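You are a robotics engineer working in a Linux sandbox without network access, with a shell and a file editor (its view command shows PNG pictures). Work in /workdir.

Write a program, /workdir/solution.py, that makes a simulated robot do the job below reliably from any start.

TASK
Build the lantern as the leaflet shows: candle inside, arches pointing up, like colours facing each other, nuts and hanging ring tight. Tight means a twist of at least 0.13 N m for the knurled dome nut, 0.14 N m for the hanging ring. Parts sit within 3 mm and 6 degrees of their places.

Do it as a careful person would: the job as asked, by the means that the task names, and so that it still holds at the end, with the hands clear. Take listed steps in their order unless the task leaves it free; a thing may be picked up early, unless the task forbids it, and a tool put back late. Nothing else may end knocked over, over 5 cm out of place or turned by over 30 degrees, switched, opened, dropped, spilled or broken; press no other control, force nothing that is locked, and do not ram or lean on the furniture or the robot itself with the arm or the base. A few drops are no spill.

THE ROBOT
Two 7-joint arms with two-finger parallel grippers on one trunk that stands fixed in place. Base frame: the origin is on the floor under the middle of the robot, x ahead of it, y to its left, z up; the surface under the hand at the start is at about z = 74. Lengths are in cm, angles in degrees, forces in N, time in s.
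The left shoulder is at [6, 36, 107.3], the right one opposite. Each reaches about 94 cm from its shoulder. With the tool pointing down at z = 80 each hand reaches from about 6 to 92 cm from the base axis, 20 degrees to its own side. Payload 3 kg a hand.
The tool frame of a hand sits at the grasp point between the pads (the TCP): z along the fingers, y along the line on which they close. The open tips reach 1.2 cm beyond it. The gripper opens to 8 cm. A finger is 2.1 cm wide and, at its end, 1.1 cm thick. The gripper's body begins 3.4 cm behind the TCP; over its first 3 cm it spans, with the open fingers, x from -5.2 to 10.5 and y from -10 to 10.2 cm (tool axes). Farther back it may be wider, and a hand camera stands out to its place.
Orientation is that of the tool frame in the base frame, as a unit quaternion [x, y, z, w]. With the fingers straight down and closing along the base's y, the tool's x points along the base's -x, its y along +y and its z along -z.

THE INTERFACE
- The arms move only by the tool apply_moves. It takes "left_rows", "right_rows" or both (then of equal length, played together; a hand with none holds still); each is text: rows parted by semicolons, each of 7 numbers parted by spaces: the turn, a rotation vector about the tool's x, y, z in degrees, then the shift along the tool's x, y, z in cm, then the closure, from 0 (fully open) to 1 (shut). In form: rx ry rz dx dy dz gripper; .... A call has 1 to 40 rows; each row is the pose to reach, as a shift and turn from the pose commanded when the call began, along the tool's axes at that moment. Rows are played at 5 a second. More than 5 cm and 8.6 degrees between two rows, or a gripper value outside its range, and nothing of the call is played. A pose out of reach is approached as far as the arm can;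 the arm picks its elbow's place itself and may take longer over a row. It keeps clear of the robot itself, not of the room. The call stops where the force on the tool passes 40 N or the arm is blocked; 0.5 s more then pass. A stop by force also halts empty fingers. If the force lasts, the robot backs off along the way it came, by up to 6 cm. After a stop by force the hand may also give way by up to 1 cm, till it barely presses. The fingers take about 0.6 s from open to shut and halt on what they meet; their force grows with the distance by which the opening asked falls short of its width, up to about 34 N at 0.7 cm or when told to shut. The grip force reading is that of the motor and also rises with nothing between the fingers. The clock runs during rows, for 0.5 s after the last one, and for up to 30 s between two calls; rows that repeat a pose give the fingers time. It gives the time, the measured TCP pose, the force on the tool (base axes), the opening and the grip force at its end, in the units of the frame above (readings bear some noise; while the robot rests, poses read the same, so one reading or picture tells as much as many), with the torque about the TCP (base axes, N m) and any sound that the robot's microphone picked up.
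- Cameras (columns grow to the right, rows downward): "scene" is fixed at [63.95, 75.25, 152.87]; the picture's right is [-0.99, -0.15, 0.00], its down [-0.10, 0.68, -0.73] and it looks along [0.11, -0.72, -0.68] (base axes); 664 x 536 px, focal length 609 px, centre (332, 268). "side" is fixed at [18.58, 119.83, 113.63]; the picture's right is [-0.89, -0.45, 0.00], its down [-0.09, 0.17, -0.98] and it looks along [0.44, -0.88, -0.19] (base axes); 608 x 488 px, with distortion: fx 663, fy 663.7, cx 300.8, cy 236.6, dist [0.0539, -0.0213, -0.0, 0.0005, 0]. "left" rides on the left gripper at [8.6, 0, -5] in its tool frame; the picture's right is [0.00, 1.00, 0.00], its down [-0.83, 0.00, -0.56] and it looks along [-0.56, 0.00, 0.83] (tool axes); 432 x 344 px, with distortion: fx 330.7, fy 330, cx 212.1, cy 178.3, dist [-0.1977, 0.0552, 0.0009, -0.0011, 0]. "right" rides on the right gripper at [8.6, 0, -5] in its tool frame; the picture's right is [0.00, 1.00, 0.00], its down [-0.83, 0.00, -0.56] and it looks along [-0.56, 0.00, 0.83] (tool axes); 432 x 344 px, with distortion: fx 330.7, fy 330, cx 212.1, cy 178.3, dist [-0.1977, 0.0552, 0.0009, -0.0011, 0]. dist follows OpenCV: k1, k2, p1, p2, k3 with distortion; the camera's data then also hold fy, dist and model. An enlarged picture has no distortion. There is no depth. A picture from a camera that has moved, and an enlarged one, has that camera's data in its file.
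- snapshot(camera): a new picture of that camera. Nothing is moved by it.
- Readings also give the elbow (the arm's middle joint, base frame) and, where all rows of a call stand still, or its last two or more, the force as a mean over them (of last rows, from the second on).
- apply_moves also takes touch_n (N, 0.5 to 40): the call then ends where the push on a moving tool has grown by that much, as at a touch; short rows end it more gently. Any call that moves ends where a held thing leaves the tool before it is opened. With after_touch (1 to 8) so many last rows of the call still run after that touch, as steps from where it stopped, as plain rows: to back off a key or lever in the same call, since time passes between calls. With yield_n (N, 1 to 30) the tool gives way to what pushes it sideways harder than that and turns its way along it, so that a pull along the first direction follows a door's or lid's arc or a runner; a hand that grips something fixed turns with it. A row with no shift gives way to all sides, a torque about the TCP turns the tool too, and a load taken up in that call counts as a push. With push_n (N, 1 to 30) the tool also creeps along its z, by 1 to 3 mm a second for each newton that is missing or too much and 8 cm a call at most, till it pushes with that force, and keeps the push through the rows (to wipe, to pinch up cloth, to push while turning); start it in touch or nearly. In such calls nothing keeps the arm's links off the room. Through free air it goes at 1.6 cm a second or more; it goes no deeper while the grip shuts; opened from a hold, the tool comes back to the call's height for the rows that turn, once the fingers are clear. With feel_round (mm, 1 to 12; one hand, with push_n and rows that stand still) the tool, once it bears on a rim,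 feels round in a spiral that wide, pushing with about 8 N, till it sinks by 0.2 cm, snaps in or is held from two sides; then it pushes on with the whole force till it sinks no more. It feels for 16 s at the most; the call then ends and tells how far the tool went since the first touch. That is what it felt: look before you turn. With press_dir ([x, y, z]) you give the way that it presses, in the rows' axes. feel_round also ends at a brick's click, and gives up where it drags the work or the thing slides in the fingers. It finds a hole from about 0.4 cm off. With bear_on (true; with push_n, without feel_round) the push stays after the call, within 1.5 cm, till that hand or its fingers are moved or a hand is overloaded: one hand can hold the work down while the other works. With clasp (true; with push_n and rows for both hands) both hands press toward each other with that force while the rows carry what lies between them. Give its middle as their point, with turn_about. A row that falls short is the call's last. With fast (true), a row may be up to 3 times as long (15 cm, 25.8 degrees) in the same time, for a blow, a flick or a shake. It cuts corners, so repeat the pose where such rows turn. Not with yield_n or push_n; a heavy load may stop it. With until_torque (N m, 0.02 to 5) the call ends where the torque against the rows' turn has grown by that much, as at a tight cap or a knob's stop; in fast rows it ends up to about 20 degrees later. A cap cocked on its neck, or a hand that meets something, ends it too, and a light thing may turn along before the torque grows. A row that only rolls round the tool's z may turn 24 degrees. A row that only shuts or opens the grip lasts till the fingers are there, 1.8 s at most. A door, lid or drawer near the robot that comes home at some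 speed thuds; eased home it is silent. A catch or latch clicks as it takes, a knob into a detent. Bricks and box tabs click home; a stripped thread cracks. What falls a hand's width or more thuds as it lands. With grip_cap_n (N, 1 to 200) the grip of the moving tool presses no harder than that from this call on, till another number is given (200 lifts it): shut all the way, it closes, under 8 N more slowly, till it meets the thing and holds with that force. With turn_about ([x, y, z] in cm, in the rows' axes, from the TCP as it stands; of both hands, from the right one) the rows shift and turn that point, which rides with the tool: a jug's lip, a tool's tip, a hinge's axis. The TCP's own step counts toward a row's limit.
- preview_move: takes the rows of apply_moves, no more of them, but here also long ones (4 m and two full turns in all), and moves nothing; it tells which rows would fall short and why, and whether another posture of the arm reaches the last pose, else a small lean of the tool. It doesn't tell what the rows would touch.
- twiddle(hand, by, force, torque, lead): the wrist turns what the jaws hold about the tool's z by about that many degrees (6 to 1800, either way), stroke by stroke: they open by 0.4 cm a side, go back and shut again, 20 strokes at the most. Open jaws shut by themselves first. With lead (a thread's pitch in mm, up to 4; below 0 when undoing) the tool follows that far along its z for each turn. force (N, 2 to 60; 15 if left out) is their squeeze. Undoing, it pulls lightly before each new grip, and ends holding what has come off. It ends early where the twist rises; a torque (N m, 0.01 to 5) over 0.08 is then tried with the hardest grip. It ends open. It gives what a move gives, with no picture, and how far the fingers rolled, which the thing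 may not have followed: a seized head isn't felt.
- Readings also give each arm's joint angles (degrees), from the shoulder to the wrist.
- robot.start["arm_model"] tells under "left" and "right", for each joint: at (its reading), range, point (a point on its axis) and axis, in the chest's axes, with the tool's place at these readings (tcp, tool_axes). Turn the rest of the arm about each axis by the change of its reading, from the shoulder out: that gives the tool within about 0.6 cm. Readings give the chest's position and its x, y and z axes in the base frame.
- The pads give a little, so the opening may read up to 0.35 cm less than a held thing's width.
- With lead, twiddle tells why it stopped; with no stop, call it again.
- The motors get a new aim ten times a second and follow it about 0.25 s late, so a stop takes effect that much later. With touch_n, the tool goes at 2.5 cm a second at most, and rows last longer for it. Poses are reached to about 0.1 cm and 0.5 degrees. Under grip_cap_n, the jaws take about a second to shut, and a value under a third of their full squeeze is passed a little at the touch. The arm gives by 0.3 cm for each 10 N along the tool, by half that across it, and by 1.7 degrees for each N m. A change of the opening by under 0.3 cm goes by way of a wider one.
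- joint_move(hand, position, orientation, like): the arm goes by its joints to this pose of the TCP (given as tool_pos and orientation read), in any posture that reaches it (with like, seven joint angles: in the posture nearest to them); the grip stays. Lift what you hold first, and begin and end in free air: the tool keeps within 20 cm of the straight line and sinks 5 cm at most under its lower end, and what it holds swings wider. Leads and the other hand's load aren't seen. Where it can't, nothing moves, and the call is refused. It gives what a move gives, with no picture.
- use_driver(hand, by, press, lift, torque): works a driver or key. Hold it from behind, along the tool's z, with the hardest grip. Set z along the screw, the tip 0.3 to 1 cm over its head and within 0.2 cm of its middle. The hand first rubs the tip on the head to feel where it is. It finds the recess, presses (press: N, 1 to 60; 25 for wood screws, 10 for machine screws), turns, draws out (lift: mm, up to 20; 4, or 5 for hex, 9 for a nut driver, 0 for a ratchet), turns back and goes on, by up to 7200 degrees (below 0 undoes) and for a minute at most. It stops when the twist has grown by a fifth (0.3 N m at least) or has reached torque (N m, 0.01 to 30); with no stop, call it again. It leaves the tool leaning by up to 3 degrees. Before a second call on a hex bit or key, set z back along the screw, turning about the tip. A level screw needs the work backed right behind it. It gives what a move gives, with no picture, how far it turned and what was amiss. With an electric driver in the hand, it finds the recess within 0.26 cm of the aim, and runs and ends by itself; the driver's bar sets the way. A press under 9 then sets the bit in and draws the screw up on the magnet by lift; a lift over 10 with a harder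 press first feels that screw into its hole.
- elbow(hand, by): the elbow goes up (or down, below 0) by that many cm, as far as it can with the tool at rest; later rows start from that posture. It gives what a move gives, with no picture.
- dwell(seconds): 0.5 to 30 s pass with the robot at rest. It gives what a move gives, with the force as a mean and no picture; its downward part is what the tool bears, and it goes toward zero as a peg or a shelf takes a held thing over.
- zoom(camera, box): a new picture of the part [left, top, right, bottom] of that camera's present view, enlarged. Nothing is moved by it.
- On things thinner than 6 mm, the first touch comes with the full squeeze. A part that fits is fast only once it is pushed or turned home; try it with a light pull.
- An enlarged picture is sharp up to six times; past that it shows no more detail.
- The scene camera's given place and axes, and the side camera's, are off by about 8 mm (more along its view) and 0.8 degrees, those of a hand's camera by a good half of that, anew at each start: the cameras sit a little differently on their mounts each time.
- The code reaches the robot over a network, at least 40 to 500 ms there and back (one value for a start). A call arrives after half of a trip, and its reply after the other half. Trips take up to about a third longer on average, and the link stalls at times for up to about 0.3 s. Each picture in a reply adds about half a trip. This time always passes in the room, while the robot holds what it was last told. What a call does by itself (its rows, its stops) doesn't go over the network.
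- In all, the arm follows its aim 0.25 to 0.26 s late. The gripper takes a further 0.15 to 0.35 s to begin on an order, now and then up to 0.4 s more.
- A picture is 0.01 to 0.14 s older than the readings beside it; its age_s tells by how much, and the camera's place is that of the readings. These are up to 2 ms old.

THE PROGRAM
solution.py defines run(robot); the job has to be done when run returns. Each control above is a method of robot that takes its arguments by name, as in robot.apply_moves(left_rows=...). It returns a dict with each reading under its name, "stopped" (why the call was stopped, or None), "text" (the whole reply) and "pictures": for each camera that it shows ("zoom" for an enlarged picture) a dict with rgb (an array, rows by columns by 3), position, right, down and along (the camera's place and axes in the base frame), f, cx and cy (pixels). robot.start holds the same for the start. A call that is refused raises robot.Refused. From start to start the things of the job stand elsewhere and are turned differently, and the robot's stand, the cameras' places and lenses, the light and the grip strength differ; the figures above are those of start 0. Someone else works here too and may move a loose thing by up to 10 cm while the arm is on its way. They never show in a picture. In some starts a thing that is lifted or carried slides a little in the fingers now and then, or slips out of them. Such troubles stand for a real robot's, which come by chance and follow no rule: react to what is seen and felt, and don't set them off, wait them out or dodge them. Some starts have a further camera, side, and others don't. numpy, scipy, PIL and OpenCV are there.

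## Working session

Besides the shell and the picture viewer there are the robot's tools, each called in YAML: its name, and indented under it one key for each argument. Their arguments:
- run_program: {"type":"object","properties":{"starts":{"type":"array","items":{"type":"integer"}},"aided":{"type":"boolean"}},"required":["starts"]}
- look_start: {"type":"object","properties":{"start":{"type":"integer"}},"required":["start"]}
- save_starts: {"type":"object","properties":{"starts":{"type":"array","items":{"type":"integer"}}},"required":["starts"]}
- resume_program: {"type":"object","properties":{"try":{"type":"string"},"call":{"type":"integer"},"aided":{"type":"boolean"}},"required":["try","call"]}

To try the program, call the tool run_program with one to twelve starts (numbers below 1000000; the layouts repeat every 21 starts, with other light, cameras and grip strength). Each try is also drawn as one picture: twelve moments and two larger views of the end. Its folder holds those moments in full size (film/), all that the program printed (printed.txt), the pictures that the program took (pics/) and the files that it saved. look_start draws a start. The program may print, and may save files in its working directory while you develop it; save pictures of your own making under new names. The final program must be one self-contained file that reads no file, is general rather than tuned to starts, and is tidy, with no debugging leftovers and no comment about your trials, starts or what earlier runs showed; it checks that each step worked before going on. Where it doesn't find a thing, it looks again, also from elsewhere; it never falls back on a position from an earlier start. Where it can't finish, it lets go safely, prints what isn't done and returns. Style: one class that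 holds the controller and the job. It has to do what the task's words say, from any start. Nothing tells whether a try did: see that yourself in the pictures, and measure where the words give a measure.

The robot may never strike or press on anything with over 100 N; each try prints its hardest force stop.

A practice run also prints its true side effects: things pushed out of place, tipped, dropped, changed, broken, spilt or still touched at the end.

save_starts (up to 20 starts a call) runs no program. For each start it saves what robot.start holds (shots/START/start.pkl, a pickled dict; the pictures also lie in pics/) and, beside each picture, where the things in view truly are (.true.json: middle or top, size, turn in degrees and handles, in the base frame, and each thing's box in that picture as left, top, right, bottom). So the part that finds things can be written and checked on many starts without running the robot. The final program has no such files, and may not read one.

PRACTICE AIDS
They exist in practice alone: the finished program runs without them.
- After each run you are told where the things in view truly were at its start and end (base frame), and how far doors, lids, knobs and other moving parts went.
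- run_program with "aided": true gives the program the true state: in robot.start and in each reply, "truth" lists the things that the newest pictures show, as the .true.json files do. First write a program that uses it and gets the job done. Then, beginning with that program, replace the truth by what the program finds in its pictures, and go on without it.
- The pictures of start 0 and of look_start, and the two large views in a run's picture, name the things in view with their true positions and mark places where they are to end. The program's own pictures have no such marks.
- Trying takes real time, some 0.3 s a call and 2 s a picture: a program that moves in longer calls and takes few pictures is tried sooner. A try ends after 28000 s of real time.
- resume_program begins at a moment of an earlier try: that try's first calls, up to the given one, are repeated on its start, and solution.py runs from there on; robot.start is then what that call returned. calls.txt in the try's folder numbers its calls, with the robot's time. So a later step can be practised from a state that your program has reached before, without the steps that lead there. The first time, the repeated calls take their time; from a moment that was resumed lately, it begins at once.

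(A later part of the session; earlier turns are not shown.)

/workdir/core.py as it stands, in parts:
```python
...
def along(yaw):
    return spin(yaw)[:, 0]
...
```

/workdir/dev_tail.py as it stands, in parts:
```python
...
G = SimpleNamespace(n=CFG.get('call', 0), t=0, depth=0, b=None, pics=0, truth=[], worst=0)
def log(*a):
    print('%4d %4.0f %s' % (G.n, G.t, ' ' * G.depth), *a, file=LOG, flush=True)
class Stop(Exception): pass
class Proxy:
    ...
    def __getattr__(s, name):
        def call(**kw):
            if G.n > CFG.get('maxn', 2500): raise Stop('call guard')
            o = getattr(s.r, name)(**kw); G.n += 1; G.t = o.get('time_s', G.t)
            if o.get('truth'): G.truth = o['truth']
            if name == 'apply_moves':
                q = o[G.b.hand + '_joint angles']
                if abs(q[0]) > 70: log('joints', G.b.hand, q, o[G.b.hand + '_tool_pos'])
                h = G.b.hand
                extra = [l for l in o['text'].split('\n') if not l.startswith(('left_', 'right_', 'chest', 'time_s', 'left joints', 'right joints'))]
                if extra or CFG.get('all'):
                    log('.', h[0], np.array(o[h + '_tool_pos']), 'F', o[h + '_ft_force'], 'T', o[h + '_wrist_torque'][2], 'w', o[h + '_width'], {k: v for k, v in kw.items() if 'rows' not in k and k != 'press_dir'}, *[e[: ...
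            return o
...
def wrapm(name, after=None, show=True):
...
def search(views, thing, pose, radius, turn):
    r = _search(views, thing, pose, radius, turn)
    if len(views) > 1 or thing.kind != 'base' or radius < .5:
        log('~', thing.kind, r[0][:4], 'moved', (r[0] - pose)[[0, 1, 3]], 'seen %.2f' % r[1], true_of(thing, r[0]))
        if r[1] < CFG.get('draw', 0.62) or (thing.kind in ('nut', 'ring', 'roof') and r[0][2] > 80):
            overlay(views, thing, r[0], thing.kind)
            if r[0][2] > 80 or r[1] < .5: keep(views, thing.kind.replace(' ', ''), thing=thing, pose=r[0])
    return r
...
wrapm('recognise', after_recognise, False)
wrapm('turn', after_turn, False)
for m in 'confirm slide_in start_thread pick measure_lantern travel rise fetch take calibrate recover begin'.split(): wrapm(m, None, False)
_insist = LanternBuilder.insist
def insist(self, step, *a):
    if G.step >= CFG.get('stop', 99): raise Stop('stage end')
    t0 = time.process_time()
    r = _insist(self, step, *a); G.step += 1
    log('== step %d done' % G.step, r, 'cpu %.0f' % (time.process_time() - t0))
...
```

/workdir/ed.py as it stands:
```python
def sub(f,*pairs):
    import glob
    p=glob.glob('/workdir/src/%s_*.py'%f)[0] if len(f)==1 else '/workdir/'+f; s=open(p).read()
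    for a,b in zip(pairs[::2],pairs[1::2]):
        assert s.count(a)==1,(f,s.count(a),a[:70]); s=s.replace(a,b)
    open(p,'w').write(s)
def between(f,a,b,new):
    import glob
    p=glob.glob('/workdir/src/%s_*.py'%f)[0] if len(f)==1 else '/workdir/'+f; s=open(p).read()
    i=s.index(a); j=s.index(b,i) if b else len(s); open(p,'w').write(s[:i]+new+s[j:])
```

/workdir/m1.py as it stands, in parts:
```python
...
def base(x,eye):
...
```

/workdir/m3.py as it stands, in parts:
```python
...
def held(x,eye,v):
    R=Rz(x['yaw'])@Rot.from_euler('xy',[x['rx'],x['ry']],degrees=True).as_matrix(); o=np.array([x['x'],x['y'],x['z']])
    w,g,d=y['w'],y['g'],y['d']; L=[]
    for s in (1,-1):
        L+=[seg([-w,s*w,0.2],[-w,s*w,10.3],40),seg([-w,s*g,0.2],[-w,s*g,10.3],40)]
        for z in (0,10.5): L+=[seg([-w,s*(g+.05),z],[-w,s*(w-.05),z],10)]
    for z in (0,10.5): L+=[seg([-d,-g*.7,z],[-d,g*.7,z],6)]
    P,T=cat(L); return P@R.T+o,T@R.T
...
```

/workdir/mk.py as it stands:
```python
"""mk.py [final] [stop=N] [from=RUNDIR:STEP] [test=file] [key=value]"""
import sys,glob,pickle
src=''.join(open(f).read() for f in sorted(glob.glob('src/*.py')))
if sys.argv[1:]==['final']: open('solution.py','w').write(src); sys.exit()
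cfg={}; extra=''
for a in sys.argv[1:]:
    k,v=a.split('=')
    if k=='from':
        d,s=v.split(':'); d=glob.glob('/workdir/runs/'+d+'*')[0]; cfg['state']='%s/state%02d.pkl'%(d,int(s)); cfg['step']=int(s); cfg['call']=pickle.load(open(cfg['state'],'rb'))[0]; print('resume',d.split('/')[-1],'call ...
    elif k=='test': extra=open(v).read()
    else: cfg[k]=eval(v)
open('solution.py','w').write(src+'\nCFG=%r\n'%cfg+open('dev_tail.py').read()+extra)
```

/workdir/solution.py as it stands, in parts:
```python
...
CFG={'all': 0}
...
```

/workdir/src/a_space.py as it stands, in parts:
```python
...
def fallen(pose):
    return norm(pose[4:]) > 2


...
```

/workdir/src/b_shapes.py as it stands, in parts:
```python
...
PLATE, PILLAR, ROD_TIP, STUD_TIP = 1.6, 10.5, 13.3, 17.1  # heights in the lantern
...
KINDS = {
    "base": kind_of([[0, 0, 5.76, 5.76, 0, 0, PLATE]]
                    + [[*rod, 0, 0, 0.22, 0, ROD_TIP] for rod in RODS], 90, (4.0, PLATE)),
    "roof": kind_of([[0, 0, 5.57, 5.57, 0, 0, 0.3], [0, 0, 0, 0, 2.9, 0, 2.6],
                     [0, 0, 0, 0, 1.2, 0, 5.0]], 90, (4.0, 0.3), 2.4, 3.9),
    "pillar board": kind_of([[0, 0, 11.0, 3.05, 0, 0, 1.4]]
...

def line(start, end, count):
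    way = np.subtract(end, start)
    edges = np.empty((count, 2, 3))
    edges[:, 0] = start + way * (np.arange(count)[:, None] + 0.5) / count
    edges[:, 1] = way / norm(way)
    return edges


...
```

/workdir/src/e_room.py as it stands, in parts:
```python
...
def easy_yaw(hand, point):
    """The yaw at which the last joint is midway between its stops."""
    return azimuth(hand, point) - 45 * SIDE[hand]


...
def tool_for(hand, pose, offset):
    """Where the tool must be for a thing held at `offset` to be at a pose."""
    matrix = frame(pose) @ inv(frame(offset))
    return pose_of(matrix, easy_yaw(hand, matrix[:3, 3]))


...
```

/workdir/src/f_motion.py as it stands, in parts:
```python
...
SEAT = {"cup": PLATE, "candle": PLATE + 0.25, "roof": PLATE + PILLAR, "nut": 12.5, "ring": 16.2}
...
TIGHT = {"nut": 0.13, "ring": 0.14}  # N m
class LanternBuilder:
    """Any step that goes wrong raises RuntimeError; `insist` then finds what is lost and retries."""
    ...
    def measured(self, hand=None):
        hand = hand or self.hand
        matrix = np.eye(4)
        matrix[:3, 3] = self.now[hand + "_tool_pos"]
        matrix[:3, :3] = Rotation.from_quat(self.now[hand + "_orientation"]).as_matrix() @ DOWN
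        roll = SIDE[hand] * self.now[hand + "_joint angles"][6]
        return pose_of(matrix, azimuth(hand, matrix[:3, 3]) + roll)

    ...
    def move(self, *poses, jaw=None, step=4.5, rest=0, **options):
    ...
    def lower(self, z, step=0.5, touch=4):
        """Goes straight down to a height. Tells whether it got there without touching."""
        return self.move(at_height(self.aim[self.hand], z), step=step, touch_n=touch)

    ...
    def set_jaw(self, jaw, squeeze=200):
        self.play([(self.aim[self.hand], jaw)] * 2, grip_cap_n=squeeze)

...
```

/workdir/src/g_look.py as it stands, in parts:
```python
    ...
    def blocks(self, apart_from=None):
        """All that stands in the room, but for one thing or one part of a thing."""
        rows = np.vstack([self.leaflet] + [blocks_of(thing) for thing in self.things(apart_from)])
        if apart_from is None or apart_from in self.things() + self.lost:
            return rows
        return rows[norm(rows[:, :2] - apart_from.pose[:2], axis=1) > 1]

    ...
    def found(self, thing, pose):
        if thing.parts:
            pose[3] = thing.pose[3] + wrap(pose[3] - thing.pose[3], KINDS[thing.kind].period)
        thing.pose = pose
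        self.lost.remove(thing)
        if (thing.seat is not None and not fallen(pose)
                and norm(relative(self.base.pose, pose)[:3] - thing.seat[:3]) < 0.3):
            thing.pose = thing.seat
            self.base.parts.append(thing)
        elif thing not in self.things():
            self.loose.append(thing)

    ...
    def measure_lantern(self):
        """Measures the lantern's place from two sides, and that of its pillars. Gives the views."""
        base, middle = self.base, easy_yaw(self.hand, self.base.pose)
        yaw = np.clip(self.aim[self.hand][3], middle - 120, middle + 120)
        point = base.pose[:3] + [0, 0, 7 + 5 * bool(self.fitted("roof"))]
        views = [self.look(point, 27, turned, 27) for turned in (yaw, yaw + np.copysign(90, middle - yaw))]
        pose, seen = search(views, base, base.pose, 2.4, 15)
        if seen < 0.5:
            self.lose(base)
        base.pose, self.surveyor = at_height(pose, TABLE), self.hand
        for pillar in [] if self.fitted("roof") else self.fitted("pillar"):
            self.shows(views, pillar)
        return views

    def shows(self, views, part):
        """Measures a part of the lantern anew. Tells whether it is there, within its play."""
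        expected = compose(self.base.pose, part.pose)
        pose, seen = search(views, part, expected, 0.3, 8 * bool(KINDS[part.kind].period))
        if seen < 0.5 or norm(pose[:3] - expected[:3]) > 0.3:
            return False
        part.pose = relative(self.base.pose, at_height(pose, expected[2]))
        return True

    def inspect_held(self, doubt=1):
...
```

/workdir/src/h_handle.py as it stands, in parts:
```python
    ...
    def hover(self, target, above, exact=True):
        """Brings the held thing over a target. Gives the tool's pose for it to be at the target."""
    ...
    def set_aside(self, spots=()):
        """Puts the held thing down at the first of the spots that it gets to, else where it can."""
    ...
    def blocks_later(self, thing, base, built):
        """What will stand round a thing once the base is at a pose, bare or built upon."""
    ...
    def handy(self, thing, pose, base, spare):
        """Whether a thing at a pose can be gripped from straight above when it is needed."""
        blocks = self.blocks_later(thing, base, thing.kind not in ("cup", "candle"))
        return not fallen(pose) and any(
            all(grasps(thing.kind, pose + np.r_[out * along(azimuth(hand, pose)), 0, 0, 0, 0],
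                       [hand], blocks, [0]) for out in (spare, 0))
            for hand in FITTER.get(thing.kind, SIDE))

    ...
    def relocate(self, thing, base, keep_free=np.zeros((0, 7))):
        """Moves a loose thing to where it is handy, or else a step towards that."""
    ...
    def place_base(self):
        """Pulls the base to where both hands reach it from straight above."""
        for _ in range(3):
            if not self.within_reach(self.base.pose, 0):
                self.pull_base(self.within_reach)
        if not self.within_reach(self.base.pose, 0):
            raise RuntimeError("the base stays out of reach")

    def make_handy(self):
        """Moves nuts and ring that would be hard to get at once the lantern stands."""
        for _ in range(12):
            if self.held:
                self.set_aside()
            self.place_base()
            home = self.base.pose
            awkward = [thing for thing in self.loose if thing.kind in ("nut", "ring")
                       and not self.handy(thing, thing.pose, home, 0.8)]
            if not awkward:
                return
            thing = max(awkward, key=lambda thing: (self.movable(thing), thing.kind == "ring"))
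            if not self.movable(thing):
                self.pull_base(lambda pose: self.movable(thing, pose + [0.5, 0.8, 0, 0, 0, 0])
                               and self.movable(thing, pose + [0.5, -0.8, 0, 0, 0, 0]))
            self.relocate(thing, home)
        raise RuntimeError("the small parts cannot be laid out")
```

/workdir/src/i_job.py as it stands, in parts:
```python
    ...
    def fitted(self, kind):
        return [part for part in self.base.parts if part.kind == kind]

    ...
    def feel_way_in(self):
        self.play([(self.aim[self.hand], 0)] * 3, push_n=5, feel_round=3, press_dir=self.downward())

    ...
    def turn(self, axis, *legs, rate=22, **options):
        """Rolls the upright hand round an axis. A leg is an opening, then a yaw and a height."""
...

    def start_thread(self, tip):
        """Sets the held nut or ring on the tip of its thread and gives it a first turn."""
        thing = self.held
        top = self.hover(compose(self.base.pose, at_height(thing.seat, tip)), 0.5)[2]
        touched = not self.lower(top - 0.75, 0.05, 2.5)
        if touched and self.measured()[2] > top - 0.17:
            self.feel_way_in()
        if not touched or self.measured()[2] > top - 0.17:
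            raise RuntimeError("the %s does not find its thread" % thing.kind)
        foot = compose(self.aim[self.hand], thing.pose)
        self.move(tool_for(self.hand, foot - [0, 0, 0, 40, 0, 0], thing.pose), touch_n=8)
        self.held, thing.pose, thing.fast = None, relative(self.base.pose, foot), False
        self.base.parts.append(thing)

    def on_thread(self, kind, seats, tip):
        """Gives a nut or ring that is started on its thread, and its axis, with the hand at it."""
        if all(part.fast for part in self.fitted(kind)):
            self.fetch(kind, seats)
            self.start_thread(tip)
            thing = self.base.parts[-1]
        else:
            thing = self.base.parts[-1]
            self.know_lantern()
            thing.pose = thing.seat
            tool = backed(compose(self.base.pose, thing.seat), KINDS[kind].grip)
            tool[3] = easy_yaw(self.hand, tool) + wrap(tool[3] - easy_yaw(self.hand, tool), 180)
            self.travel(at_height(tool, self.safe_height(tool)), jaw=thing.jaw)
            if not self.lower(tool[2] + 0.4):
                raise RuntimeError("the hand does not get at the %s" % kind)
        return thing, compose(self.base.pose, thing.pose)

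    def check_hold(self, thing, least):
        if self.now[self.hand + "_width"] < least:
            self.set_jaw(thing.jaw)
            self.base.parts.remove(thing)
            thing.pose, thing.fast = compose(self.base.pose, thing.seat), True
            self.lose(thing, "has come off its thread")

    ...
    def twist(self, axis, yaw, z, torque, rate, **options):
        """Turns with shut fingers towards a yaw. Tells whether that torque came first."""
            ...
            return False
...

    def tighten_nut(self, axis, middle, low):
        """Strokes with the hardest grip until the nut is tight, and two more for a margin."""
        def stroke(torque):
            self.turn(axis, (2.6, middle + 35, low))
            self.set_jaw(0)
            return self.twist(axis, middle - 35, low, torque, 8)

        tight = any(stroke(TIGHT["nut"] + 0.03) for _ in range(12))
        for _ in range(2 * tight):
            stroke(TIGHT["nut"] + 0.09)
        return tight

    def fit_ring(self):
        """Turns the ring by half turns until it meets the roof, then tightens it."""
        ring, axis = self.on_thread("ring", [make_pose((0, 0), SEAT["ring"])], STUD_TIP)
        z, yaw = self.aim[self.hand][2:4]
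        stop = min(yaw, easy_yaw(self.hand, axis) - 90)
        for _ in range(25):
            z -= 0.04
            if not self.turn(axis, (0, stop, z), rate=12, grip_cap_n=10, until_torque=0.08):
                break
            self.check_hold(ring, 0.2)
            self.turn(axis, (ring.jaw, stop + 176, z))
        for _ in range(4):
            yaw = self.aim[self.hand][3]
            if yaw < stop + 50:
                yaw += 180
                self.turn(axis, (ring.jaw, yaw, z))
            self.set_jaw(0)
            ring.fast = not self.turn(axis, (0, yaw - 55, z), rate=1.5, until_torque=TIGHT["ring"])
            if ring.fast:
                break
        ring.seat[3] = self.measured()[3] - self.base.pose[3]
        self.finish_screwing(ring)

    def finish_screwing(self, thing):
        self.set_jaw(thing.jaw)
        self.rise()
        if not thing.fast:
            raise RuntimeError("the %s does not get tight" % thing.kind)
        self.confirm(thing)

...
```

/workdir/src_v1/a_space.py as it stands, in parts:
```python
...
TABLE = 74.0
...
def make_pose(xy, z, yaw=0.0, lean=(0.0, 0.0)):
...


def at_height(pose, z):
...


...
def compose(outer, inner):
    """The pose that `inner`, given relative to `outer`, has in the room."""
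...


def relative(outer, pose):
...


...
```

```bash
cd /workdir; cp -r src src_v3; python3 - <<'E'
from ed import *
sub('b','''def line(start, end, count):''','''def on_seat(thing, pose, seat):
    """Whether a measured pose is that of a seat. The pillars hide where a panel ends."""
    error = relative(seat, pose)
    return norm(error[:3] * [0.3 if thing.kind == "panel" else 1, 1, 1]) < 0.3 and norm(error[4:]) < 4


def line(start, end, count):''')
sub('g','''        if (thing.seat is not None and not fallen(pose)
                and norm(relative(self.base.pose, pose)[:3] - thing.seat[:3]) < 0.3):
''','''        if thing.seat is not None and on_seat(thing, pose, compose(self.base.pose, thing.seat)):
''',
'''        pose, seen = search(views, part, expected, 0.3, 8 * bool(KINDS[part.kind].period))
        if seen < 0.5 or norm(pose[:3] - expected[:3]) > 0.3:
            return False
        part.pose = relative(self.base.pose, at_height(pose, expected[2]))
        return True
''','''        turn = 90 if part.kind == "ring" else 8 * bool(KINDS[part.kind].period)
        pose, seen = search(views, part, expected, 0.3, turn)
        if seen < 0.5 or not on_seat(part, pose, expected):
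            return False
        if part.kind != "panel":
            part.pose = relative(self.base.pose, at_height(pose, expected[2]))
        return True
''',
'''search(views, base, base.pose, 2.4, 15)''','''search(views, base, base.pose, 2.4, 44 if self.fitted("ring") else 15)''')
sub('h','''        blocks = self.blocks_later(thing, base, thing.kind not in ("cup", "candle"))
''','''        blocks = self.blocks_later(thing, base, thing.kind not in ("cup", "candle"))
        blocks[:, 5] += spare / 8
''',
'''        for _ in range(12):
            if self.held:
                self.set_aside()
            self.place_base()
            home = self.base.pose
            awkward = [thing for thing in self.loose if thing.kind in ("nut", "ring")
                       and not self.handy(thing, thing.pose, home, 0.8)]
''','''        moved = []
        while True:
            if self.held:
                self.set_aside()
            self.place_base()
            home = self.base.pose
            awkward = [thing for thing in self.loose if thing.kind in ("nut", "ring")
                       and moved.count(thing) < 3 and not self.handy(thing, thing.pose, home, 0.8)]
''',
'''            self.relocate(thing, home)
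        raise RuntimeError("the small parts cannot be laid out")
''','''            self.relocate(thing, home)
            moved.append(thing)
''')
between('i','    def start_thread(','    def on_thread(','''    def start_thread(self, tip):
        """Sets the held nut or ring on the tip of its thread and gives it a first turn."""
        thing = self.held
        sinking, first_turn = (0.17, 40) if thing.kind == "nut" else (0.03, 140)
        if thing.kind == "ring":
            thing.seat[3] = easy_yaw(self.hand, self.base.pose) + 80 + thing.pose[3] - self.base.pose[3]
        top = self.hover(compose(self.base.pose, at_height(thing.seat, tip)), 0.5)[2]
        if self.lower(top - 0.75, 0.05, 2.5):
            raise RuntimeError("the %s does not meet its thread" % thing.kind)
        if self.measured()[2] > top - sinking:
            self.feel_way_in()
        foot = compose(self.aim[self.hand], thing.pose) - [0, 0, 0, first_turn, 0, 0]
        self.move(tool_for(self.hand, foot, thing.pose), touch_n=8)
        if not self.withstands_pull():
            raise RuntimeError("the %s does not find its thread" % thing.kind)
        self.held, thing.pose, thing.fast = None, relative(self.base.pose, foot), False
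        self.base.parts.append(thing)

    def withstands_pull(self):
        pose = self.aim[self.hand]
        free = self.move(at_height(pose, pose[2] + 0.5), step=0.05, touch_n=2.5)
        if not free:
            self.move(pose)
        return not free

''')
between('i','    def tighten_nut(','    def finish_screwing(','''    def tighten_nut(self, axis, middle, low):
        """Strokes with the hardest grip until the nut is tight, and more for a margin."""
        def stroke(torque, rate):
            self.set_jaw(2.6)
            self.turn(axis, (2.6, middle + 35, low))
            self.set_jaw(0)
            return self.twist(axis, middle - 35, low, torque, rate)

        tight = any(stroke(TIGHT["nut"] + 0.01, 8) for _ in range(12))
        for rate in (8, 8, 20, 20) * tight:
            stroke(TIGHT["nut"] + 0.09, rate)
        return tight

    def fit_ring(self):
        """Turns the ring by half turns with a light grip until it meets the roof, then tightens it."""
        ring, axis = self.on_thread("ring", [make_pose((0, 0), SEAT["ring"])], STUD_TIP)
        stop = easy_yaw(self.hand, axis) - 100
        for z in np.maximum(self.aim[self.hand][2] - 0.04 * np.arange(20), TABLE + SEAT["ring"] + 3.5):
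            self.fresh_hold(ring, axis, stop, z)
            met = self.twist(axis, stop, z, 0.1, 12, grip_cap_n=12) or self.torque() > 0.12
            self.check_hold(ring, 0.2)
            if met:
                self.fresh_hold(ring, axis, stop, z)
                ring.fast = self.tighten_ring(axis, z)
            ring.seat[3] = self.measured()[3] - self.base.pose[3]
            if ring.fast:
                break
        self.finish_screwing(ring)

    def fresh_hold(self, ring, axis, stop, z):
        """Takes the open fingers half a turn back round the ring, if the wrist is near its stop."""
        yaw = self.aim[self.hand][3]
        if yaw < stop + 50:
            self.set_jaw(ring.jaw)
            self.turn(axis, (ring.jaw, yaw + 178, z))

    def torque(self):
        return self.now[self.hand + "_wrist_torque"][2]

    def tighten_ring(self, axis, z):
        """Turns on in small steps, bearing down so that the lantern does not turn along."""
        self.set_jaw(0)
        for step in range(8):
            self.turn(axis, (0, self.aim[self.hand][3] - 6, z - 0.2 - 0.03 * step), rate=2)
            if self.torque() > TIGHT["ring"] + 0.11:
                return True
        return False

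''')
E
python3 - <<'E'
import re
s=open('/workdir/dev_tail.py').read()
s=s.replace("            if G.n > CFG.get('maxn', 2500): raise Stop('call guard')","            if G.n > CFG.get('maxn', 2500) or G.t > CFG.get('maxt', 3000): raise Stop('call guard')")
s=s.replace("wrapm('turn', after_turn, False)","""wrapm('turn', after_turn, False)
_pull = LanternBuilder.withstands_pull
def pull(self):
    pose = self.aim[self.hand]; r = _pull(self); log(' PULL', self.held.kind, r)
    if CFG.get('nopull') and not r: self.move(pose, step=.1, touch_n=4); return True
    return r
LanternBuilder.withstands_pull = pull""")
open('/workdir/dev_tail.py','w').write(s)
E
python3 mk.py stop=1; python3 -c "import solution"
```

```text
(no output)
```

run_program:
  starts: [21,22,23,24,25,26,27,28,29,30,31,32]
  aided: true

```text
start 21: the program ran to its end; ended at 56 s after 24 calls; force stops 0; side effects: none; picture: runs/027_start21/film.png
truly, at the start (base frame, cm): lantern base middle [70.5, 2.1, 80.6], turned -77.0 degrees; grooved pillar middle [78.7, -13.7, 80.6], turned -92.0 degrees; grooved pillar middle [78.5, -18.9, 80.6], turned -92.0 degrees; grooved pillar middle [78.3, -24.1, 80.6], turned -92.0 degrees; grooved pillar middle [78.2, -29.3, 80.6], turned -92.0 degrees; red glazed panel middle [82.4, 37.8, 80.0], turned -24.0 degrees; green glazed panel middle [78.6, 29.0, 80.0], turned -24.0 degrees; red glazed panel middle [80.5, 33.4, 80.0], turned -24.0 degrees; green glazed panel middle [76.7, 24.6, 80.0], turned -24.0 degrees; candle cup middle [63.9, 14.1, 75.0], turned -67.0 degrees; candle middle [81.4, 9.0, 76.5], turned -107.0 degrees; lantern roof middle [64.1, -33.3, 76.5], turned -90.0 degrees; knurled dome nut middle [61.0, -12.8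, 75.0], turned -84.0 degrees; knurled dome nut middle [71.8, -24.6, 75.0], turned -87.0 degrees; knurled dome nut middle [65.4, -10.2, 75.0], turned -55.0 degrees; knurled dome nut middle [64.2, -21.6, 75.0], turned -118.0 degrees
truly, at the end (base frame, cm): lantern base middle [70.5, 2.1, 80.6], turned -77.0 degrees; grooved pillar middle [78.7, -13.7, 80.6], turned -92.0 degrees; grooved pillar middle [78.5, -18.9, 80.6], turned -92.0 degrees; grooved pillar middle [78.3, -24.1, 80.6], turned -92.0 degrees; grooved pillar middle [78.2, -29.3, 80.6], turned -92.0 degrees; red glazed panel middle [82.4, 37.8, 80.0], turned -24.0 degrees; green glazed panel middle [78.6, 29.0, 80.0], turned -24.0 degrees; red glazed panel middle [80.5, 33.4, 80.0], turned -24.0 degrees; green glazed panel middle [76.7, 24.6, 80.0], turned -24.0 degrees; candle cup middle [63.9, 14.1, 75.0], turned -67.0 degrees; candle middle [81.4, 9.0, 76.5], turned -107.0 degrees; lantern roof middle [64.1, -33.3, 76.5], turned -90.0 degrees; knurled dome nut middle [61.0, -12.8, 75.0], turned -84.0 degrees; knurled dome nut middle [71.8, -24.6, 75.0], turned -87.0 degrees; knurled dome nut middle [65.4, -10.2, 75.0], turned -55.0 degrees; knurled dome nut middle [64.2, -21.6, 75.0], turned -118.0 degrees
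stage end t=55 calls 24

start 22: the program ran to its end; ended at 49 s after 24 calls; force stops 0; side effects: none; picture: runs/027_start22/film.png
truly, at the start (base frame, cm): lantern base middle [77.4, 2.1, 80.6], turned -65.0 degrees; grooved pillar middle [80.9, -13.5, 80.6], turned -59.0 degrees; grooved pillar middle [83.6, -17.9, 80.6], turned -59.0 degrees; grooved pillar middle [86.3, -22.3, 80.6], turned -59.0 degrees; grooved pillar middle [89.0, -26.8, 80.6], turned -59.0 degrees; red glazed panel middle [78.8, 39.3, 80.0], turned -20.0 degrees; green glazed panel middle [75.5, 30.3, 80.0], turned -20.0 degrees; red glazed panel middle [77.1, 34.8, 80.0], turned -20.0 degrees; green glazed panel middle [73.9, 25.8, 80.0], turned -20.0 degrees; candle cup middle [63.6, 16.0, 75.0], turned -118.0 degrees; candle middle [62.6, 2.7, 76.5], turned -98.0 degrees; lantern roof middle [66.7, -29.1, 76.5], turned -89.0 degrees; knurled dome nut middle [65.2, -5.4, 75.0], turned -68.0 degrees; knurled dome nut middle [57.2, -8.1, 75.0], turned -75.0 degrees; knurled dome nut middle [64.3, -9.5, 75.0], turned -75.0 degrees; knurled dome nut middle [59.1, -14.3, 75.0], turned -98.0 degrees
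truly, at the end (base frame, cm): lantern base middle [77.4, 2.1, 80.6], turned -65.0 degrees; grooved pillar middle [80.9, -13.5, 80.6], turned -59.0 degrees; grooved pillar middle [83.6, -17.9, 80.6], turned -59.0 degrees; grooved pillar middle [86.3, -22.3, 80.6], turned -59.0 degrees; grooved pillar middle [89.0, -26.8, 80.6], turned -59.0 degrees; red glazed panel middle [78.8, 39.3, 80.0], turned -20.0 degrees; green glazed panel middle [75.5, 30.3, 80.0], turned -20.0 degrees; red glazed panel middle [77.1, 34.8, 80.0], turned -20.0 degrees; green glazed panel middle [73.9, 25.8, 80.0], turned -20.0 degrees; candle cup middle [63.6, 16.0, 75.0], turned -118.0 degrees; candle middle [62.6, 2.7, 76.5], turned -98.0 degrees; lantern roof middle [66.7, -29.1, 76.5], turned -89.0 degrees; knurled dome nut middle [65.2, -5.4, 75.0], turned -68.0 degrees; knurled dome nut middle [57.2, -8.1, 75.0], turned -75.0 degrees; knurled dome nut middle [64.3, -9.5, 75.0], turned -75.0 degrees; knurled dome nut middle [59.1, -14.3, 75.0], turned -98.0 degrees
stage end t=49 calls 24

start 23: the program ran to its end; ended at 58 s after 24 calls; force stops 0; side effects: none; picture: runs/027_start23/film.png
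truly, at the start (base frame, cm): lantern base middle [70.5, -0.7, 80.6], turned -102.0 degrees; grooved pillar middle [83.7, -20.3, 80.6], turned -65.0 degrees; grooved pillar middle [85.9, -25.0, 80.6], turned -65.0 degrees; grooved pillar middle [88.2, -29.7, 80.6], turned -65.0 degrees; grooved pillar middle [90.4, -34.4, 80.6], turned -65.0 degrees; red glazed panel middle [68.1, 37.5, 80.0], turned 33.0 degrees; green glazed panel middle [73.2, 29.4, 80.0], turned 33.0 degrees; red glazed panel middle [70.6, 33.4, 80.0], turned 33.0 degrees; green glazed panel middle [75.8, 25.3, 80.0], turned 33.0 degrees; candle cup middle [67.7, 14.0, 75.0], turned -85.0 degrees; candle middle [74.7, 16.9, 76.5], turned -64.0 degrees; lantern roof middle [66.5, -29.3, 76.5], turned -76.0 degrees; knurled dome nut middle [60.9, -4.7, 75.0], turned -107.0 degrees; knurled dome nut middle [59.1, -11.4, 75.0], turned -119.0 degrees; knurled dome nut middle [63.6, -14.3, 75.0], turned -59.0 degrees; knurled dome nut middle [60.9, -18.6, 75.0], turned -106.0 degrees
truly, at the end (base frame, cm): lantern base middle [70.5, -0.7, 80.6], turned -102.0 degrees; grooved pillar middle [83.7, -20.3, 80.6], turned -65.0 degrees; grooved pillar middle [85.9, -25.0, 80.6], turned -65.0 degrees; grooved pillar middle [88.2, -29.7, 80.6], turned -65.0 degrees; grooved pillar middle [90.4, -34.4, 80.6], turned -65.0 degrees; red glazed panel middle [68.1, 37.5, 80.0], turned 33.0 degrees; green glazed panel middle [73.2, 29.4, 80.0], turned 33.0 degrees; red glazed panel middle [70.6, 33.4, 80.0], turned 33.0 degrees; green glazed panel middle [75.8, 25.3, 80.0], turned 33.0 degrees; candle cup middle [67.7, 14.0, 75.0], turned -85.0 degrees; candle middle [74.7, 16.9, 76.5], turned -64.0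 degrees; lantern roof middle [66.5, -29.3, 76.5], turned -76.0 degrees; knurled dome nut middle [60.9, -4.7, 75.0], turned -107.0 degrees; knurled dome nut middle [59.1, -11.4, 75.0], turned -119.0 degrees; knurled dome nut middle [63.6, -14.3, 75.0], turned -59.0 degrees; knurled dome nut middle [60.9, -18.6, 75.0], turned -106.0 degrees
stage end t=57 calls 24

start 24: the program ran to its end; ended at 49 s after 24 calls; force stops 0; side effects: none; picture: runs/027_start24/film.png
truly, at the start (base frame, cm): lantern base middle [73.3, 1.6, 80.6], turned -88.0 degrees; grooved pillar middle [89.0, -20.2, 80.6], turned -125.0 degrees; grooved pillar middle [86.0, -24.5, 80.6], turned -125.0 degrees; grooved pillar middle [83.0, -28.7, 80.6], turned -125.0 degrees; grooved pillar middle [80.0, -33.0, 80.6], turned -125.0 degrees; red glazed panel middle [81.8, 34.5, 80.0], turned 6.0 degrees; green glazed panel middle [82.8, 25.0, 80.0], turned 6.0 degrees; red glazed panel middle [82.3, 29.7, 80.0], turned 6.0 degrees; green glazed panel middle [83.4, 20.2, 80.0], turned 6.0 degrees; candle cup middle [60.5, 2.0, 75.0], turned -116.0 degrees; candle middle [82.6, 10.7, 76.5], turned -107.0 degrees; lantern roof middle [62.8, -32.8, 76.5], turned -105.0 degrees; knurled dome nut middle [75.0, -12.0, 75.0], turned -102.0 degrees; knurled dome nut middle [57.1, -16.2, 75.0], turned -101.0 degrees; knurled dome nut middle [80.7, -8.4, 75.0], turned -115.0 degrees; knurled dome nut middle [68.8, -20.8, 75.0], turned -61.0 degrees
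truly, at the end (base frame, cm): lantern base middle [73.3, 1.6, 80.6], turned -88.0 degrees; grooved pillar middle [89.0, -20.2, 80.6], turned -125.0 degrees; grooved pillar middle [86.0, -24.5, 80.6], turned -125.0 degrees; grooved pillar middle [83.0, -28.7, 80.6], turned -125.0 degrees; grooved pillar middle [80.0, -33.0, 80.6], turned -125.0 degrees; red glazed panel middle [81.8, 34.5, 80.0], turned 6.0 degrees; green glazed panel middle [82.8, 25.0, 80.0], turned 6.0 degrees; red glazed panel middle [82.3, 29.7, 80.0], turned 6.0 degrees; green glazed panel middle [83.4, 20.2, 80.0], turned 6.0 degrees; candle cup middle [60.5, 2.0, 75.0], turned -116.0 degrees; candle middle [82.6, 10.7, 76.5], turned -107.0 degrees; lantern roof middle [62.8, -32.8, 76.5], turned -105.0 degrees; knurled dome nut middle [75.0, -12.0, 75.0], turned -102.0 degrees; knurled dome nut middle [57.1, -16.2, 75.0], turned -101.0 degrees; knurled dome nut middle [80.7, -8.4, 75.0], turned -115.0 degrees; knurled dome nut middle [68.8, -20.8, 75.0], turned -61.0 degrees
stage end t=48 calls 24

start 25: the program ran to its end; ended at 55 s after 24 calls; force stops 0; side effects: none; picture: runs/027_start25/film.png
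truly, at the start (base frame, cm): lantern base middle [74.3, 2.0, 80.6], turned -79.0 degrees; grooved pillar middle [84.5, -12.3, 80.6], turned -103.0 degrees; grooved pillar middle [83.4, -17.4, 80.6], turned -103.0 degrees; grooved pillar middle [82.2, -22.5, 80.6], turned -103.0 degrees; grooved pillar middle [81.1, -27.5, 80.6], turned -103.0 degrees; red glazed panel middle [75.1, 36.0, 80.0], turned 10.0 degrees; green glazed panel middle [76.8, 26.5, 80.0], turned 10.0 degrees; red glazed panel middle [75.9, 31.2, 80.0], turned 10.0 degrees; green glazed panel middle [77.6, 21.8, 80.0], turned 10.0 degrees; candle cup middle [58.6, 9.6, 75.0], turned -96.0 degrees; candle middle [74.7, 13.0, 76.5], turned -84.0 degrees; lantern roof middle [64.5, -31.3, 76.5], turned -89.0 degrees; knurled dome nut middle [58.6, -7.0, 75.0], turned -114.0 degrees; knurled dome nut middle [73.3, -21.9, 75.0], turned -65.0 degrees; knurled dome nut middle [72.5, -12.1, 75.0], turned -86.0 degrees; knurled dome nut middle [66.7, -10.2, 75.0], turned -64.0 degrees
truly, at the end (base frame, cm): lantern base middle [74.3, 2.0, 80.6], turned -79.0 degrees; grooved pillar middle [84.5, -12.3, 80.6], turned -103.0 degrees; grooved pillar middle [83.4, -17.4, 80.6], turned -103.0 degrees; grooved pillar middle [82.2, -22.5, 80.6], turned -103.0 degrees; grooved pillar middle [81.1, -27.5, 80.6], turned -103.0 degrees; red glazed panel middle [75.1, 36.0, 80.0], turned 10.0 degrees; green glazed panel middle [76.8, 26.5, 80.0], turned 10.0 degrees; red glazed panel middle [75.9, 31.2, 80.0], turned 10.0 degrees; green glazed panel middle [77.6, 21.8, 80.0], turned 10.0 degrees; candle cup middle [58.6, 9.6, 75.0], turned -96.0 degrees; candle middle [74.7, 13.0, 76.5], turned -84.0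 degrees; lantern roof middle [64.5, -31.3, 76.5], turned -89.0 degrees; knurled dome nut middle [58.6, -7.0, 75.0], turned -114.0 degrees; knurled dome nut middle [73.3, -21.9, 75.0], turned -65.0 degrees; knurled dome nut middle [72.5, -12.1, 75.0], turned -86.0 degrees; knurled dome nut middle [66.7, -10.2, 75.0], turned -64.0 degrees
stage end t=54 calls 24

start 26: the program ran to its end; ended at 53 s after 24 calls; force stops 0; side effects: none; picture: runs/027_start26/film.png
truly, at the start (base frame, cm): lantern base middle [72.6, 1.3, 80.6], turned -74.0 degrees; grooved pillar middle [84.6, -10.7, 80.6], turned -90.0 degrees; grooved pillar middle [84.6, -15.9, 80.6], turned -90.0 degrees; grooved pillar middle [84.6, -21.1, 80.6], turned -90.0 degrees; grooved pillar middle [84.6, -26.3, 80.6], turned -90.0 degrees; red glazed panel middle [72.9, 39.6, 80.0], turned -26.0 degrees; green glazed panel middle [68.8, 31.0, 80.0], turned -26.0 degrees; red glazed panel middle [70.9, 35.3, 80.0], turned -26.0 degrees; green glazed panel middle [66.7, 26.7, 80.0], turned -26.0 degrees; candle cup middle [59.4, 11.0, 75.0], turned -117.0 degrees; candle middle [83.6, 10.8, 76.5], turned -92.0 degrees; lantern roof middle [70.0, -32.9, 76.5], turned -58.0 degrees; knurled dome nut middle [76.1, -12.3, 75.0], turned -94.0 degrees; knurled dome nut middle [61.8, -7.7, 75.0], turned -95.0 degrees; knurled dome nut middle [71.5, -12.4, 75.0], turned -113.0 degrees; knurled dome nut middle [64.5, -21.1, 75.0], turned -79.0 degrees
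truly, at the end (base frame, cm): lantern base middle [72.6, 1.3, 80.6], turned -74.0 degrees; grooved pillar middle [84.6, -10.7, 80.6], turned -90.0 degrees; grooved pillar middle [84.6, -15.9, 80.6], turned -90.0 degrees; grooved pillar middle [84.6, -21.1, 80.6], turned -90.0 degrees; grooved pillar middle [84.6, -26.3, 80.6], turned -90.0 degrees; red glazed panel middle [72.9, 39.6, 80.0], turned -26.0 degrees; green glazed panel middle [68.8, 31.0, 80.0], turned -26.0 degrees; red glazed panel middle [70.9, 35.3, 80.0], turned -26.0 degrees; green glazed panel middle [66.7, 26.7, 80.0], turned -26.0 degrees; candle cup middle [59.4, 11.0, 75.0], turned -117.0 degrees; candle middle [83.6, 10.8, 76.5], turned -92.0 degrees; lantern roof middle [70.0, -32.9, 76.5], turned -58.0 degrees; knurled dome nut middle [76.1, -12.3, 75.0], turned -94.0 degrees; knurled dome nut middle [61.8, -7.7, 75.0], turned -95.0 degrees; knurled dome nut middle [71.5, -12.4, 75.0], turned -113.0 degrees; knurled dome nut middle [64.5, -21.1, 75.0], turned -79.0 degrees
stage end t=53 calls 24

start 27: the program ran to its end; ended at 58 s after 24 calls; force stops 0; side effects: none; picture: runs/027_start27/film.png
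truly, at the start (base frame, cm): lantern base middle [75.2, -2.9, 80.6], turned -91.0 degrees; grooved pillar middle [78.9, -18.6, 80.6], turned -87.0 degrees; grooved pillar middle [79.1, -23.8, 80.6], turned -87.0 degrees; grooved pillar middle [79.4, -29.0, 80.6], turned -87.0 degrees; grooved pillar middle [79.6, -34.2, 80.6], turned -87.0 degrees; red glazed panel middle [83.1, 39.8, 80.0], turned -9.0 degrees; green glazed panel middle [81.6, 30.3, 80.0], turned -9.0 degrees; red glazed panel middle [82.4, 35.0, 80.0], turned -9.0 degrees; green glazed panel middle [80.9, 25.6, 80.0], turned -9.0 degrees; candle cup middle [59.0, 8.0, 75.0], turned -95.0 degrees; candle middle [77.4, 14.2, 76.5], turned -55.0 degrees; lantern roof middle [64.8, -29.4, 76.5], turned -93.0 degrees; knurled dome nut middle [62.8, -7.2, 75.0], turned -98.0 degrees; knurled dome nut middle [61.4, -12.8, 75.0], turned -73.0 degrees; knurled dome nut middle [62.5, -0.9, 75.0], turned -84.0 degrees; knurled dome nut middle [67.6, -14.5, 75.0], turned -76.0 degrees
truly, at the end (base frame, cm): lantern base middle [75.2, -2.9, 80.6], turned -91.0 degrees; grooved pillar middle [78.9, -18.6, 80.6], turned -87.0 degrees; grooved pillar middle [79.1, -23.8, 80.6], turned -87.0 degrees; grooved pillar middle [79.4, -29.0, 80.6], turned -87.0 degrees; grooved pillar middle [79.6, -34.2, 80.6], turned -87.0 degrees; red glazed panel middle [83.1, 39.8, 80.0], turned -9.0 degrees; green glazed panel middle [81.6, 30.3, 80.0], turned -9.0 degrees; red glazed panel middle [82.4, 35.0, 80.0], turned -9.0 degrees; green glazed panel middle [80.9, 25.6, 80.0], turned -9.0 degrees; candle cup middle [59.0, 8.0, 75.0], turned -95.0 degrees; candle middle [77.4, 14.2, 76.5], turned -55.0 degrees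; lantern roof middle [64.8, -29.4, 76.5], turned -93.0 degrees; knurled dome nut middle [62.8, -7.2, 75.0], turned -98.0 degrees; knurled dome nut middle [61.4, -12.8, 75.0], turned -73.0 degrees; knurled dome nut middle [62.5, -0.9, 75.0], turned -84.0 degrees; knurled dome nut middle [67.6, -14.5, 75.0], turned -76.0 degrees
stage end t=57 calls 24

start 28: the program ran to its end; ended at 52 s after 24 calls; force stops 0; side effects: none; picture: runs/027_start28/film.png
truly, at the start (base frame, cm): lantern base middle [74.2, -0.8, 80.6], turned -107.0 degrees; grooved pillar middle [83.9, -15.4, 80.6], turned -78.0 degrees; grooved pillar middle [85.0, -20.4, 80.6], turned -78.0 degrees; grooved pillar middle [86.0, -25.5, 80.6], turned -78.0 degrees; grooved pillar middle [87.1, -30.6, 80.6], turned -78.0 degrees; red glazed panel middle [74.8, 38.1, 80.0], turned 2.0 degrees; green glazed panel middle [75.1, 28.5, 80.0], turned 2.0 degrees; red glazed panel middle [75.0, 33.3, 80.0], turned 2.0 degrees; green glazed panel middle [75.3, 23.7, 80.0], turned 2.0 degrees; candle cup middle [66.0, 18.4, 75.0], turned -82.0 degrees; candle middle [60.5, 11.7, 76.5], turned -106.0 degrees; lantern roof middle [67.3, -34.3, 76.5], turned -81.0 degrees; knurled dome nut middle [63.0, -0.1, 75.0], turned -67.0 degrees; knurled dome nut middle [63.0, -20.3, 75.0], turned -85.0 degrees; knurled dome nut middle [77.1, -11.2, 75.0], turned -96.0 degrees; knurled dome nut middle [72.3, -21.0, 75.0], turned -60.0 degrees
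truly, at the end (base frame, cm): lantern base middle [74.2, -0.8, 80.6], turned -107.0 degrees; grooved pillar middle [83.9, -15.4, 80.6], turned -78.0 degrees; grooved pillar middle [85.0, -20.4, 80.6], turned -78.0 degrees; grooved pillar middle [86.0, -25.5, 80.6], turned -78.0 degrees; grooved pillar middle [87.1, -30.6, 80.6], turned -78.0 degrees; red glazed panel middle [74.8, 38.1, 80.0], turned 2.0 degrees; green glazed panel middle [75.1, 28.5, 80.0], turned 2.0 degrees; red glazed panel middle [75.0, 33.3, 80.0], turned 2.0 degrees; green glazed panel middle [75.3, 23.7, 80.0], turned 2.0 degrees; candle cup middle [66.0, 18.4, 75.0], turned -82.0 degrees; candle middle [60.5, 11.7, 76.5], turned -106.0 degrees; lantern roof middle [67.3, -34.3, 76.5], turned -81.0 degrees; knurled dome nut middle [63.0, -0.1, 75.0], turned -67.0 degrees; knurled dome nut middle [63.0, -20.3, 75.0], turned -85.0 degrees; knurled dome nut middle [77.1, -11.2, 75.0], turned -96.0 degrees; knurled dome nut middle [72.3, -21.0, 75.0], turned -60.0 degrees
stage end t=51 calls 24

start 29: the program ran to its end; ended at 50 s after 24 calls; force stops 0; side effects: none; picture: runs/027_start29/film.png
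truly, at the start (base frame, cm): lantern base middle [77.1, 2.4, 80.6], turned -109.0 degrees; grooved pillar middle [80.9, -19.7, 80.6], turned -78.0 degrees; grooved pillar middle [81.9, -24.8, 80.6], turned -78.0 degrees; grooved pillar middle [83.0, -29.9, 80.6], turned -78.0 degrees; grooved pillar middle [84.1, -35.0, 80.6], turned -78.0 degrees; red glazed panel middle [84.8, 39.9, 80.0], turned -14.0 degrees; green glazed panel middle [82.5, 30.5, 80.0], turned -14.0 degrees; red glazed panel middle [83.7, 35.2, 80.0], turned -14.0 degrees; green glazed panel middle [81.4, 25.9, 80.0], turned -14.0 degrees; candle cup middle [62.4, 15.0, 75.0], turned -82.0 degrees; candle middle [66.2, 5.9, 76.5], turned -67.0 degrees; lantern roof middle [65.7, -32.9, 76.5], turned -102.0 degrees; knurled dome nut middle [57.8, -11.3, 75.0], turned -126.0 degrees; knurled dome nut middle [62.0, -9.0, 75.0], turned -80.0 degrees; knurled dome nut middle [73.5, -17.1, 75.0], turned -98.0 degrees; knurled dome nut middle [68.9, -11.0, 75.0], turned -125.0 degrees
truly, at the end (base frame, cm): lantern base middle [77.1, 2.4, 80.6], turned -109.0 degrees; grooved pillar middle [80.9, -19.7, 80.6], turned -78.0 degrees; grooved pillar middle [81.9, -24.8, 80.6], turned -78.0 degrees; grooved pillar middle [83.0, -29.9, 80.6], turned -78.0 degrees; grooved pillar middle [84.1, -35.0, 80.6], turned -78.0 degrees; red glazed panel middle [84.8, 39.9, 80.0], turned -14.0 degrees; green glazed panel middle [82.5, 30.5, 80.0], turned -14.0 degrees; red glazed panel middle [83.7, 35.2, 80.0], turned -14.0 degrees; green glazed panel middle [81.4, 25.9, 80.0], turned -14.0 degrees; candle cup middle [62.4, 15.0, 75.0], turned -82.0 degrees; candle middle [66.2, 5.9, 76.5], turned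 -67.0 degrees; lantern roof middle [65.7, -32.9, 76.5], turned -102.0 degrees; knurled dome nut middle [57.8, -11.3, 75.0], turned -126.0 degrees; knurled dome nut middle [62.0, -9.0, 75.0], turned -80.0 degrees; knurled dome nut middle [73.5, -17.1, 75.0], turned -98.0 degrees; knurled dome nut middle [68.9, -11.0, 75.0], turned -125.0 degrees
stage end t=50 calls 24

start 30: the program ran to its end; ended at 47 s after 24 calls; force stops 0; side effects: none; picture: runs/027_start30/film.png
truly, at the start (base frame, cm): lantern base middle [73.1, 1.3, 80.6], turned -123.0 degrees; grooved pillar middle [89.2, -21.0, 80.6], turned -119.0 degrees; grooved pillar middle [86.7, -25.5, 80.6], turned -119.0 degrees; grooved pillar middle [84.2, -30.1, 80.6], turned -119.0 degrees; grooved pillar middle [81.7, -34.6, 80.6], turned -119.0 degrees; red glazed panel middle [76.3, 35.7, 80.0], turned 9.0 degrees; green glazed panel middle [77.8, 26.3, 80.0], turned 9.0 degrees; red glazed panel middle [77.0, 31.0, 80.0], turned 9.0 degrees; green glazed panel middle [78.5, 21.5, 80.0], turned 9.0 degrees; candle cup middle [60.3, 10.3, 75.0], turned -107.0 degrees; candle middle [69.2, 13.4, 76.5], turned -65.0 degrees; lantern roof middle [67.0, -32.7, 76.5], turned -77.0 degrees; knurled dome nut middle [59.7, -13.0, 75.0], turned -52.0 degrees; knurled dome nut middle [66.0, -22.8, 75.0], turned -85.0 degrees; knurled dome nut middle [66.7, -13.5, 75.0], turned -54.0 degrees; knurled dome nut middle [76.2, -13.6, 75.0], turned -91.0 degrees
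truly, at the end (base frame, cm): lantern base middle [73.1, 1.3, 80.6], turned -123.0 degrees; grooved pillar middle [89.2, -21.0, 80.6], turned -119.0 degrees; grooved pillar middle [86.7, -25.5, 80.6], turned -119.0 degrees; grooved pillar middle [84.2, -30.1, 80.6], turned -119.0 degrees; grooved pillar middle [81.7, -34.6, 80.6], turned -119.0 degrees; red glazed panel middle [76.3, 35.7, 80.0], turned 9.0 degrees; green glazed panel middle [77.8, 26.3, 80.0], turned 9.0 degrees; red glazed panel middle [77.0, 31.0, 80.0], turned 9.0 degrees; green glazed panel middle [78.5, 21.5, 80.0], turned 9.0 degrees; candle cup middle [60.3, 10.3, 75.0], turned -107.0 degrees; candle middle [69.2, 13.4, 76.5], turned -65.0 degrees; lantern roof middle [67.0, -32.7, 76.5], turned -77.0 degrees; knurled dome nut middle [59.7, -13.0, 75.0], turned -52.0 degrees; knurled dome nut middle [66.0, -22.8, 75.0], turned -85.0 degrees; knurled dome nut middle [66.7, -13.5, 75.0], turned -54.0 degrees; knurled dome nut middle [76.2, -13.6, 75.0], turned -91.0 degrees
stage end t=47 calls 24

start 31: the program ran to its end; ended at 50 s after 24 calls; force stops 0; side effects: none; picture: runs/027_start31/film.png
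truly, at the start (base frame, cm): lantern base middle [70.9, -1.9, 80.6], turned -96.0 degrees; grooved pillar middle [81.0, -17.3, 80.6], turned -76.0 degrees; grooved pillar middle [82.2, -22.3, 80.6], turned -76.0 degrees; grooved pillar middle [83.4, -27.4, 80.6], turned -76.0 degrees; grooved pillar middle [84.6, -32.4, 80.6], turned -76.0 degrees; red glazed panel middle [73.8, 37.7, 80.0], turned -28.0 degrees; green glazed panel middle [69.3, 29.2, 80.0], turned -28.0 degrees; red glazed panel middle [71.5, 33.5, 80.0], turned -28.0 degrees; green glazed panel middle [67.0, 25.0, 80.0], turned -28.0 degrees; candle cup middle [60.2, 9.7, 75.0], turned -120.0 degrees; candle middle [81.8, 7.4, 76.5], turned -103.0 degrees; lantern roof middle [69.0, -33.5, 76.5], turned -86.0 degrees; knurled dome nut middle [57.2, -13.9, 75.0], turned -107.0 degrees; knurled dome nut middle [59.2, -10.0, 75.0], turned -109.0 degrees; knurled dome nut middle [64.6, -15.3, 75.0], turned -119.0 degrees; knurled dome nut middle [69.6, -11.2, 75.0], turned -125.0 degrees
truly, at the end (base frame, cm): lantern base middle [70.9, -1.9, 80.6], turned -96.0 degrees; grooved pillar middle [81.0, -17.3, 80.6], turned -76.0 degrees; grooved pillar middle [82.2, -22.3, 80.6], turned -76.0 degrees; grooved pillar middle [83.4, -27.4, 80.6], turned -76.0 degrees; grooved pillar middle [84.6, -32.4, 80.6], turned -76.0 degrees; red glazed panel middle [73.8, 37.7, 80.0], turned -28.0 degrees; green glazed panel middle [69.3, 29.2, 80.0], turned -28.0 degrees; red glazed panel middle [71.5, 33.5, 80.0], turned -28.0 degrees; green glazed panel middle [67.0, 25.0, 80.0], turned -28.0 degrees; candle cup middle [60.2, 9.7, 75.0], turned -120.0 degrees; candle middle [81.8, 7.4, 76.5], turned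 -103.0 degrees; lantern roof middle [69.0, -33.5, 76.5], turned -86.0 degrees; knurled dome nut middle [57.2, -13.9, 75.0], turned -107.0 degrees; knurled dome nut middle [59.2, -10.0, 75.0], turned -109.0 degrees; knurled dome nut middle [64.6, -15.3, 75.0], turned -119.0 degrees; knurled dome nut middle [69.6, -11.2, 75.0], turned -125.0 degrees
stage end t=49 calls 24

start 32: the program ran to its end; ended at 48 s after 24 calls; force stops 0; side effects: none; picture: runs/027_start32/film.png
truly, at the start (base frame, cm): lantern base middle [71.5, -3.0, 80.6], turned -99.0 degrees; grooved pillar middle [82.7, -3.6, 80.6], turned -89.0 degrees; grooved pillar middle [82.8, -8.8, 80.6], turned -89.0 degrees; grooved pillar middle [82.8, -14.0, 80.6], turned -89.0 degrees; grooved pillar middle [82.9, -19.2, 80.6], turned -89.0 degrees; red glazed panel middle [76.3, 37.5, 80.0], turned -7.0 degrees; green glazed panel middle [75.1, 28.0, 80.0], turned -7.0 degrees; red glazed panel middle [75.7, 32.8, 80.0], turned -7.0 degrees; green glazed panel middle [74.5, 23.3, 80.0], turned -7.0 degrees; candle cup middle [63.2, 17.5, 75.0], turned -67.0 degrees; candle middle [79.0, 8.9, 76.5], turned -112.0 degrees; lantern roof middle [70.4, -33.1, 76.5], turned -81.0 degrees; knurled dome nut middle [72.0, -13.4, 75.0], turned -96.0 degrees; knurled dome nut middle [58.9, -9.2, 75.0], turned -110.0 degrees; knurled dome nut middle [77.0, -16.2, 75.0], turned -93.0 degrees; knurled dome nut middle [64.0, -13.4, 75.0], turned -56.0 degrees
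truly, at the end (base frame, cm): lantern base middle [71.5, -3.0, 80.6], turned -99.0 degrees; grooved pillar middle [82.7, -3.6, 80.6], turned -89.0 degrees; grooved pillar middle [82.8, -8.8, 80.6], turned -89.0 degrees; grooved pillar middle [82.8, -14.0, 80.6], turned -89.0 degrees; grooved pillar middle [82.9, -19.2, 80.6], turned -89.0 degrees; red glazed panel middle [76.3, 37.5, 80.0], turned -7.0 degrees; green glazed panel middle [75.1, 28.0, 80.0], turned -7.0 degrees; red glazed panel middle [75.7, 32.8, 80.0], turned -7.0 degrees; green glazed panel middle [74.5, 23.3, 80.0], turned -7.0 degrees; candle cup middle [63.2, 17.5, 75.0], turned -67.0 degrees; candle middle [79.0, 8.9, 76.5], turned -112.0 degrees; lantern roof middle [70.4, -33.1, 76.5], turned -81.0 degrees; knurled dome nut middle [72.0, -13.4, 75.0], turned -96.0 degrees; knurled dome nut middle [58.9, -9.2, 75.0], turned -110.0 degrees; knurled dome nut middle [77.0, -16.2, 75.0], turned -93.0 degrees; knurled dome nut middle [64.0, -13.4, 75.0], turned -56.0 degrees
stage end t=48 calls 24
```

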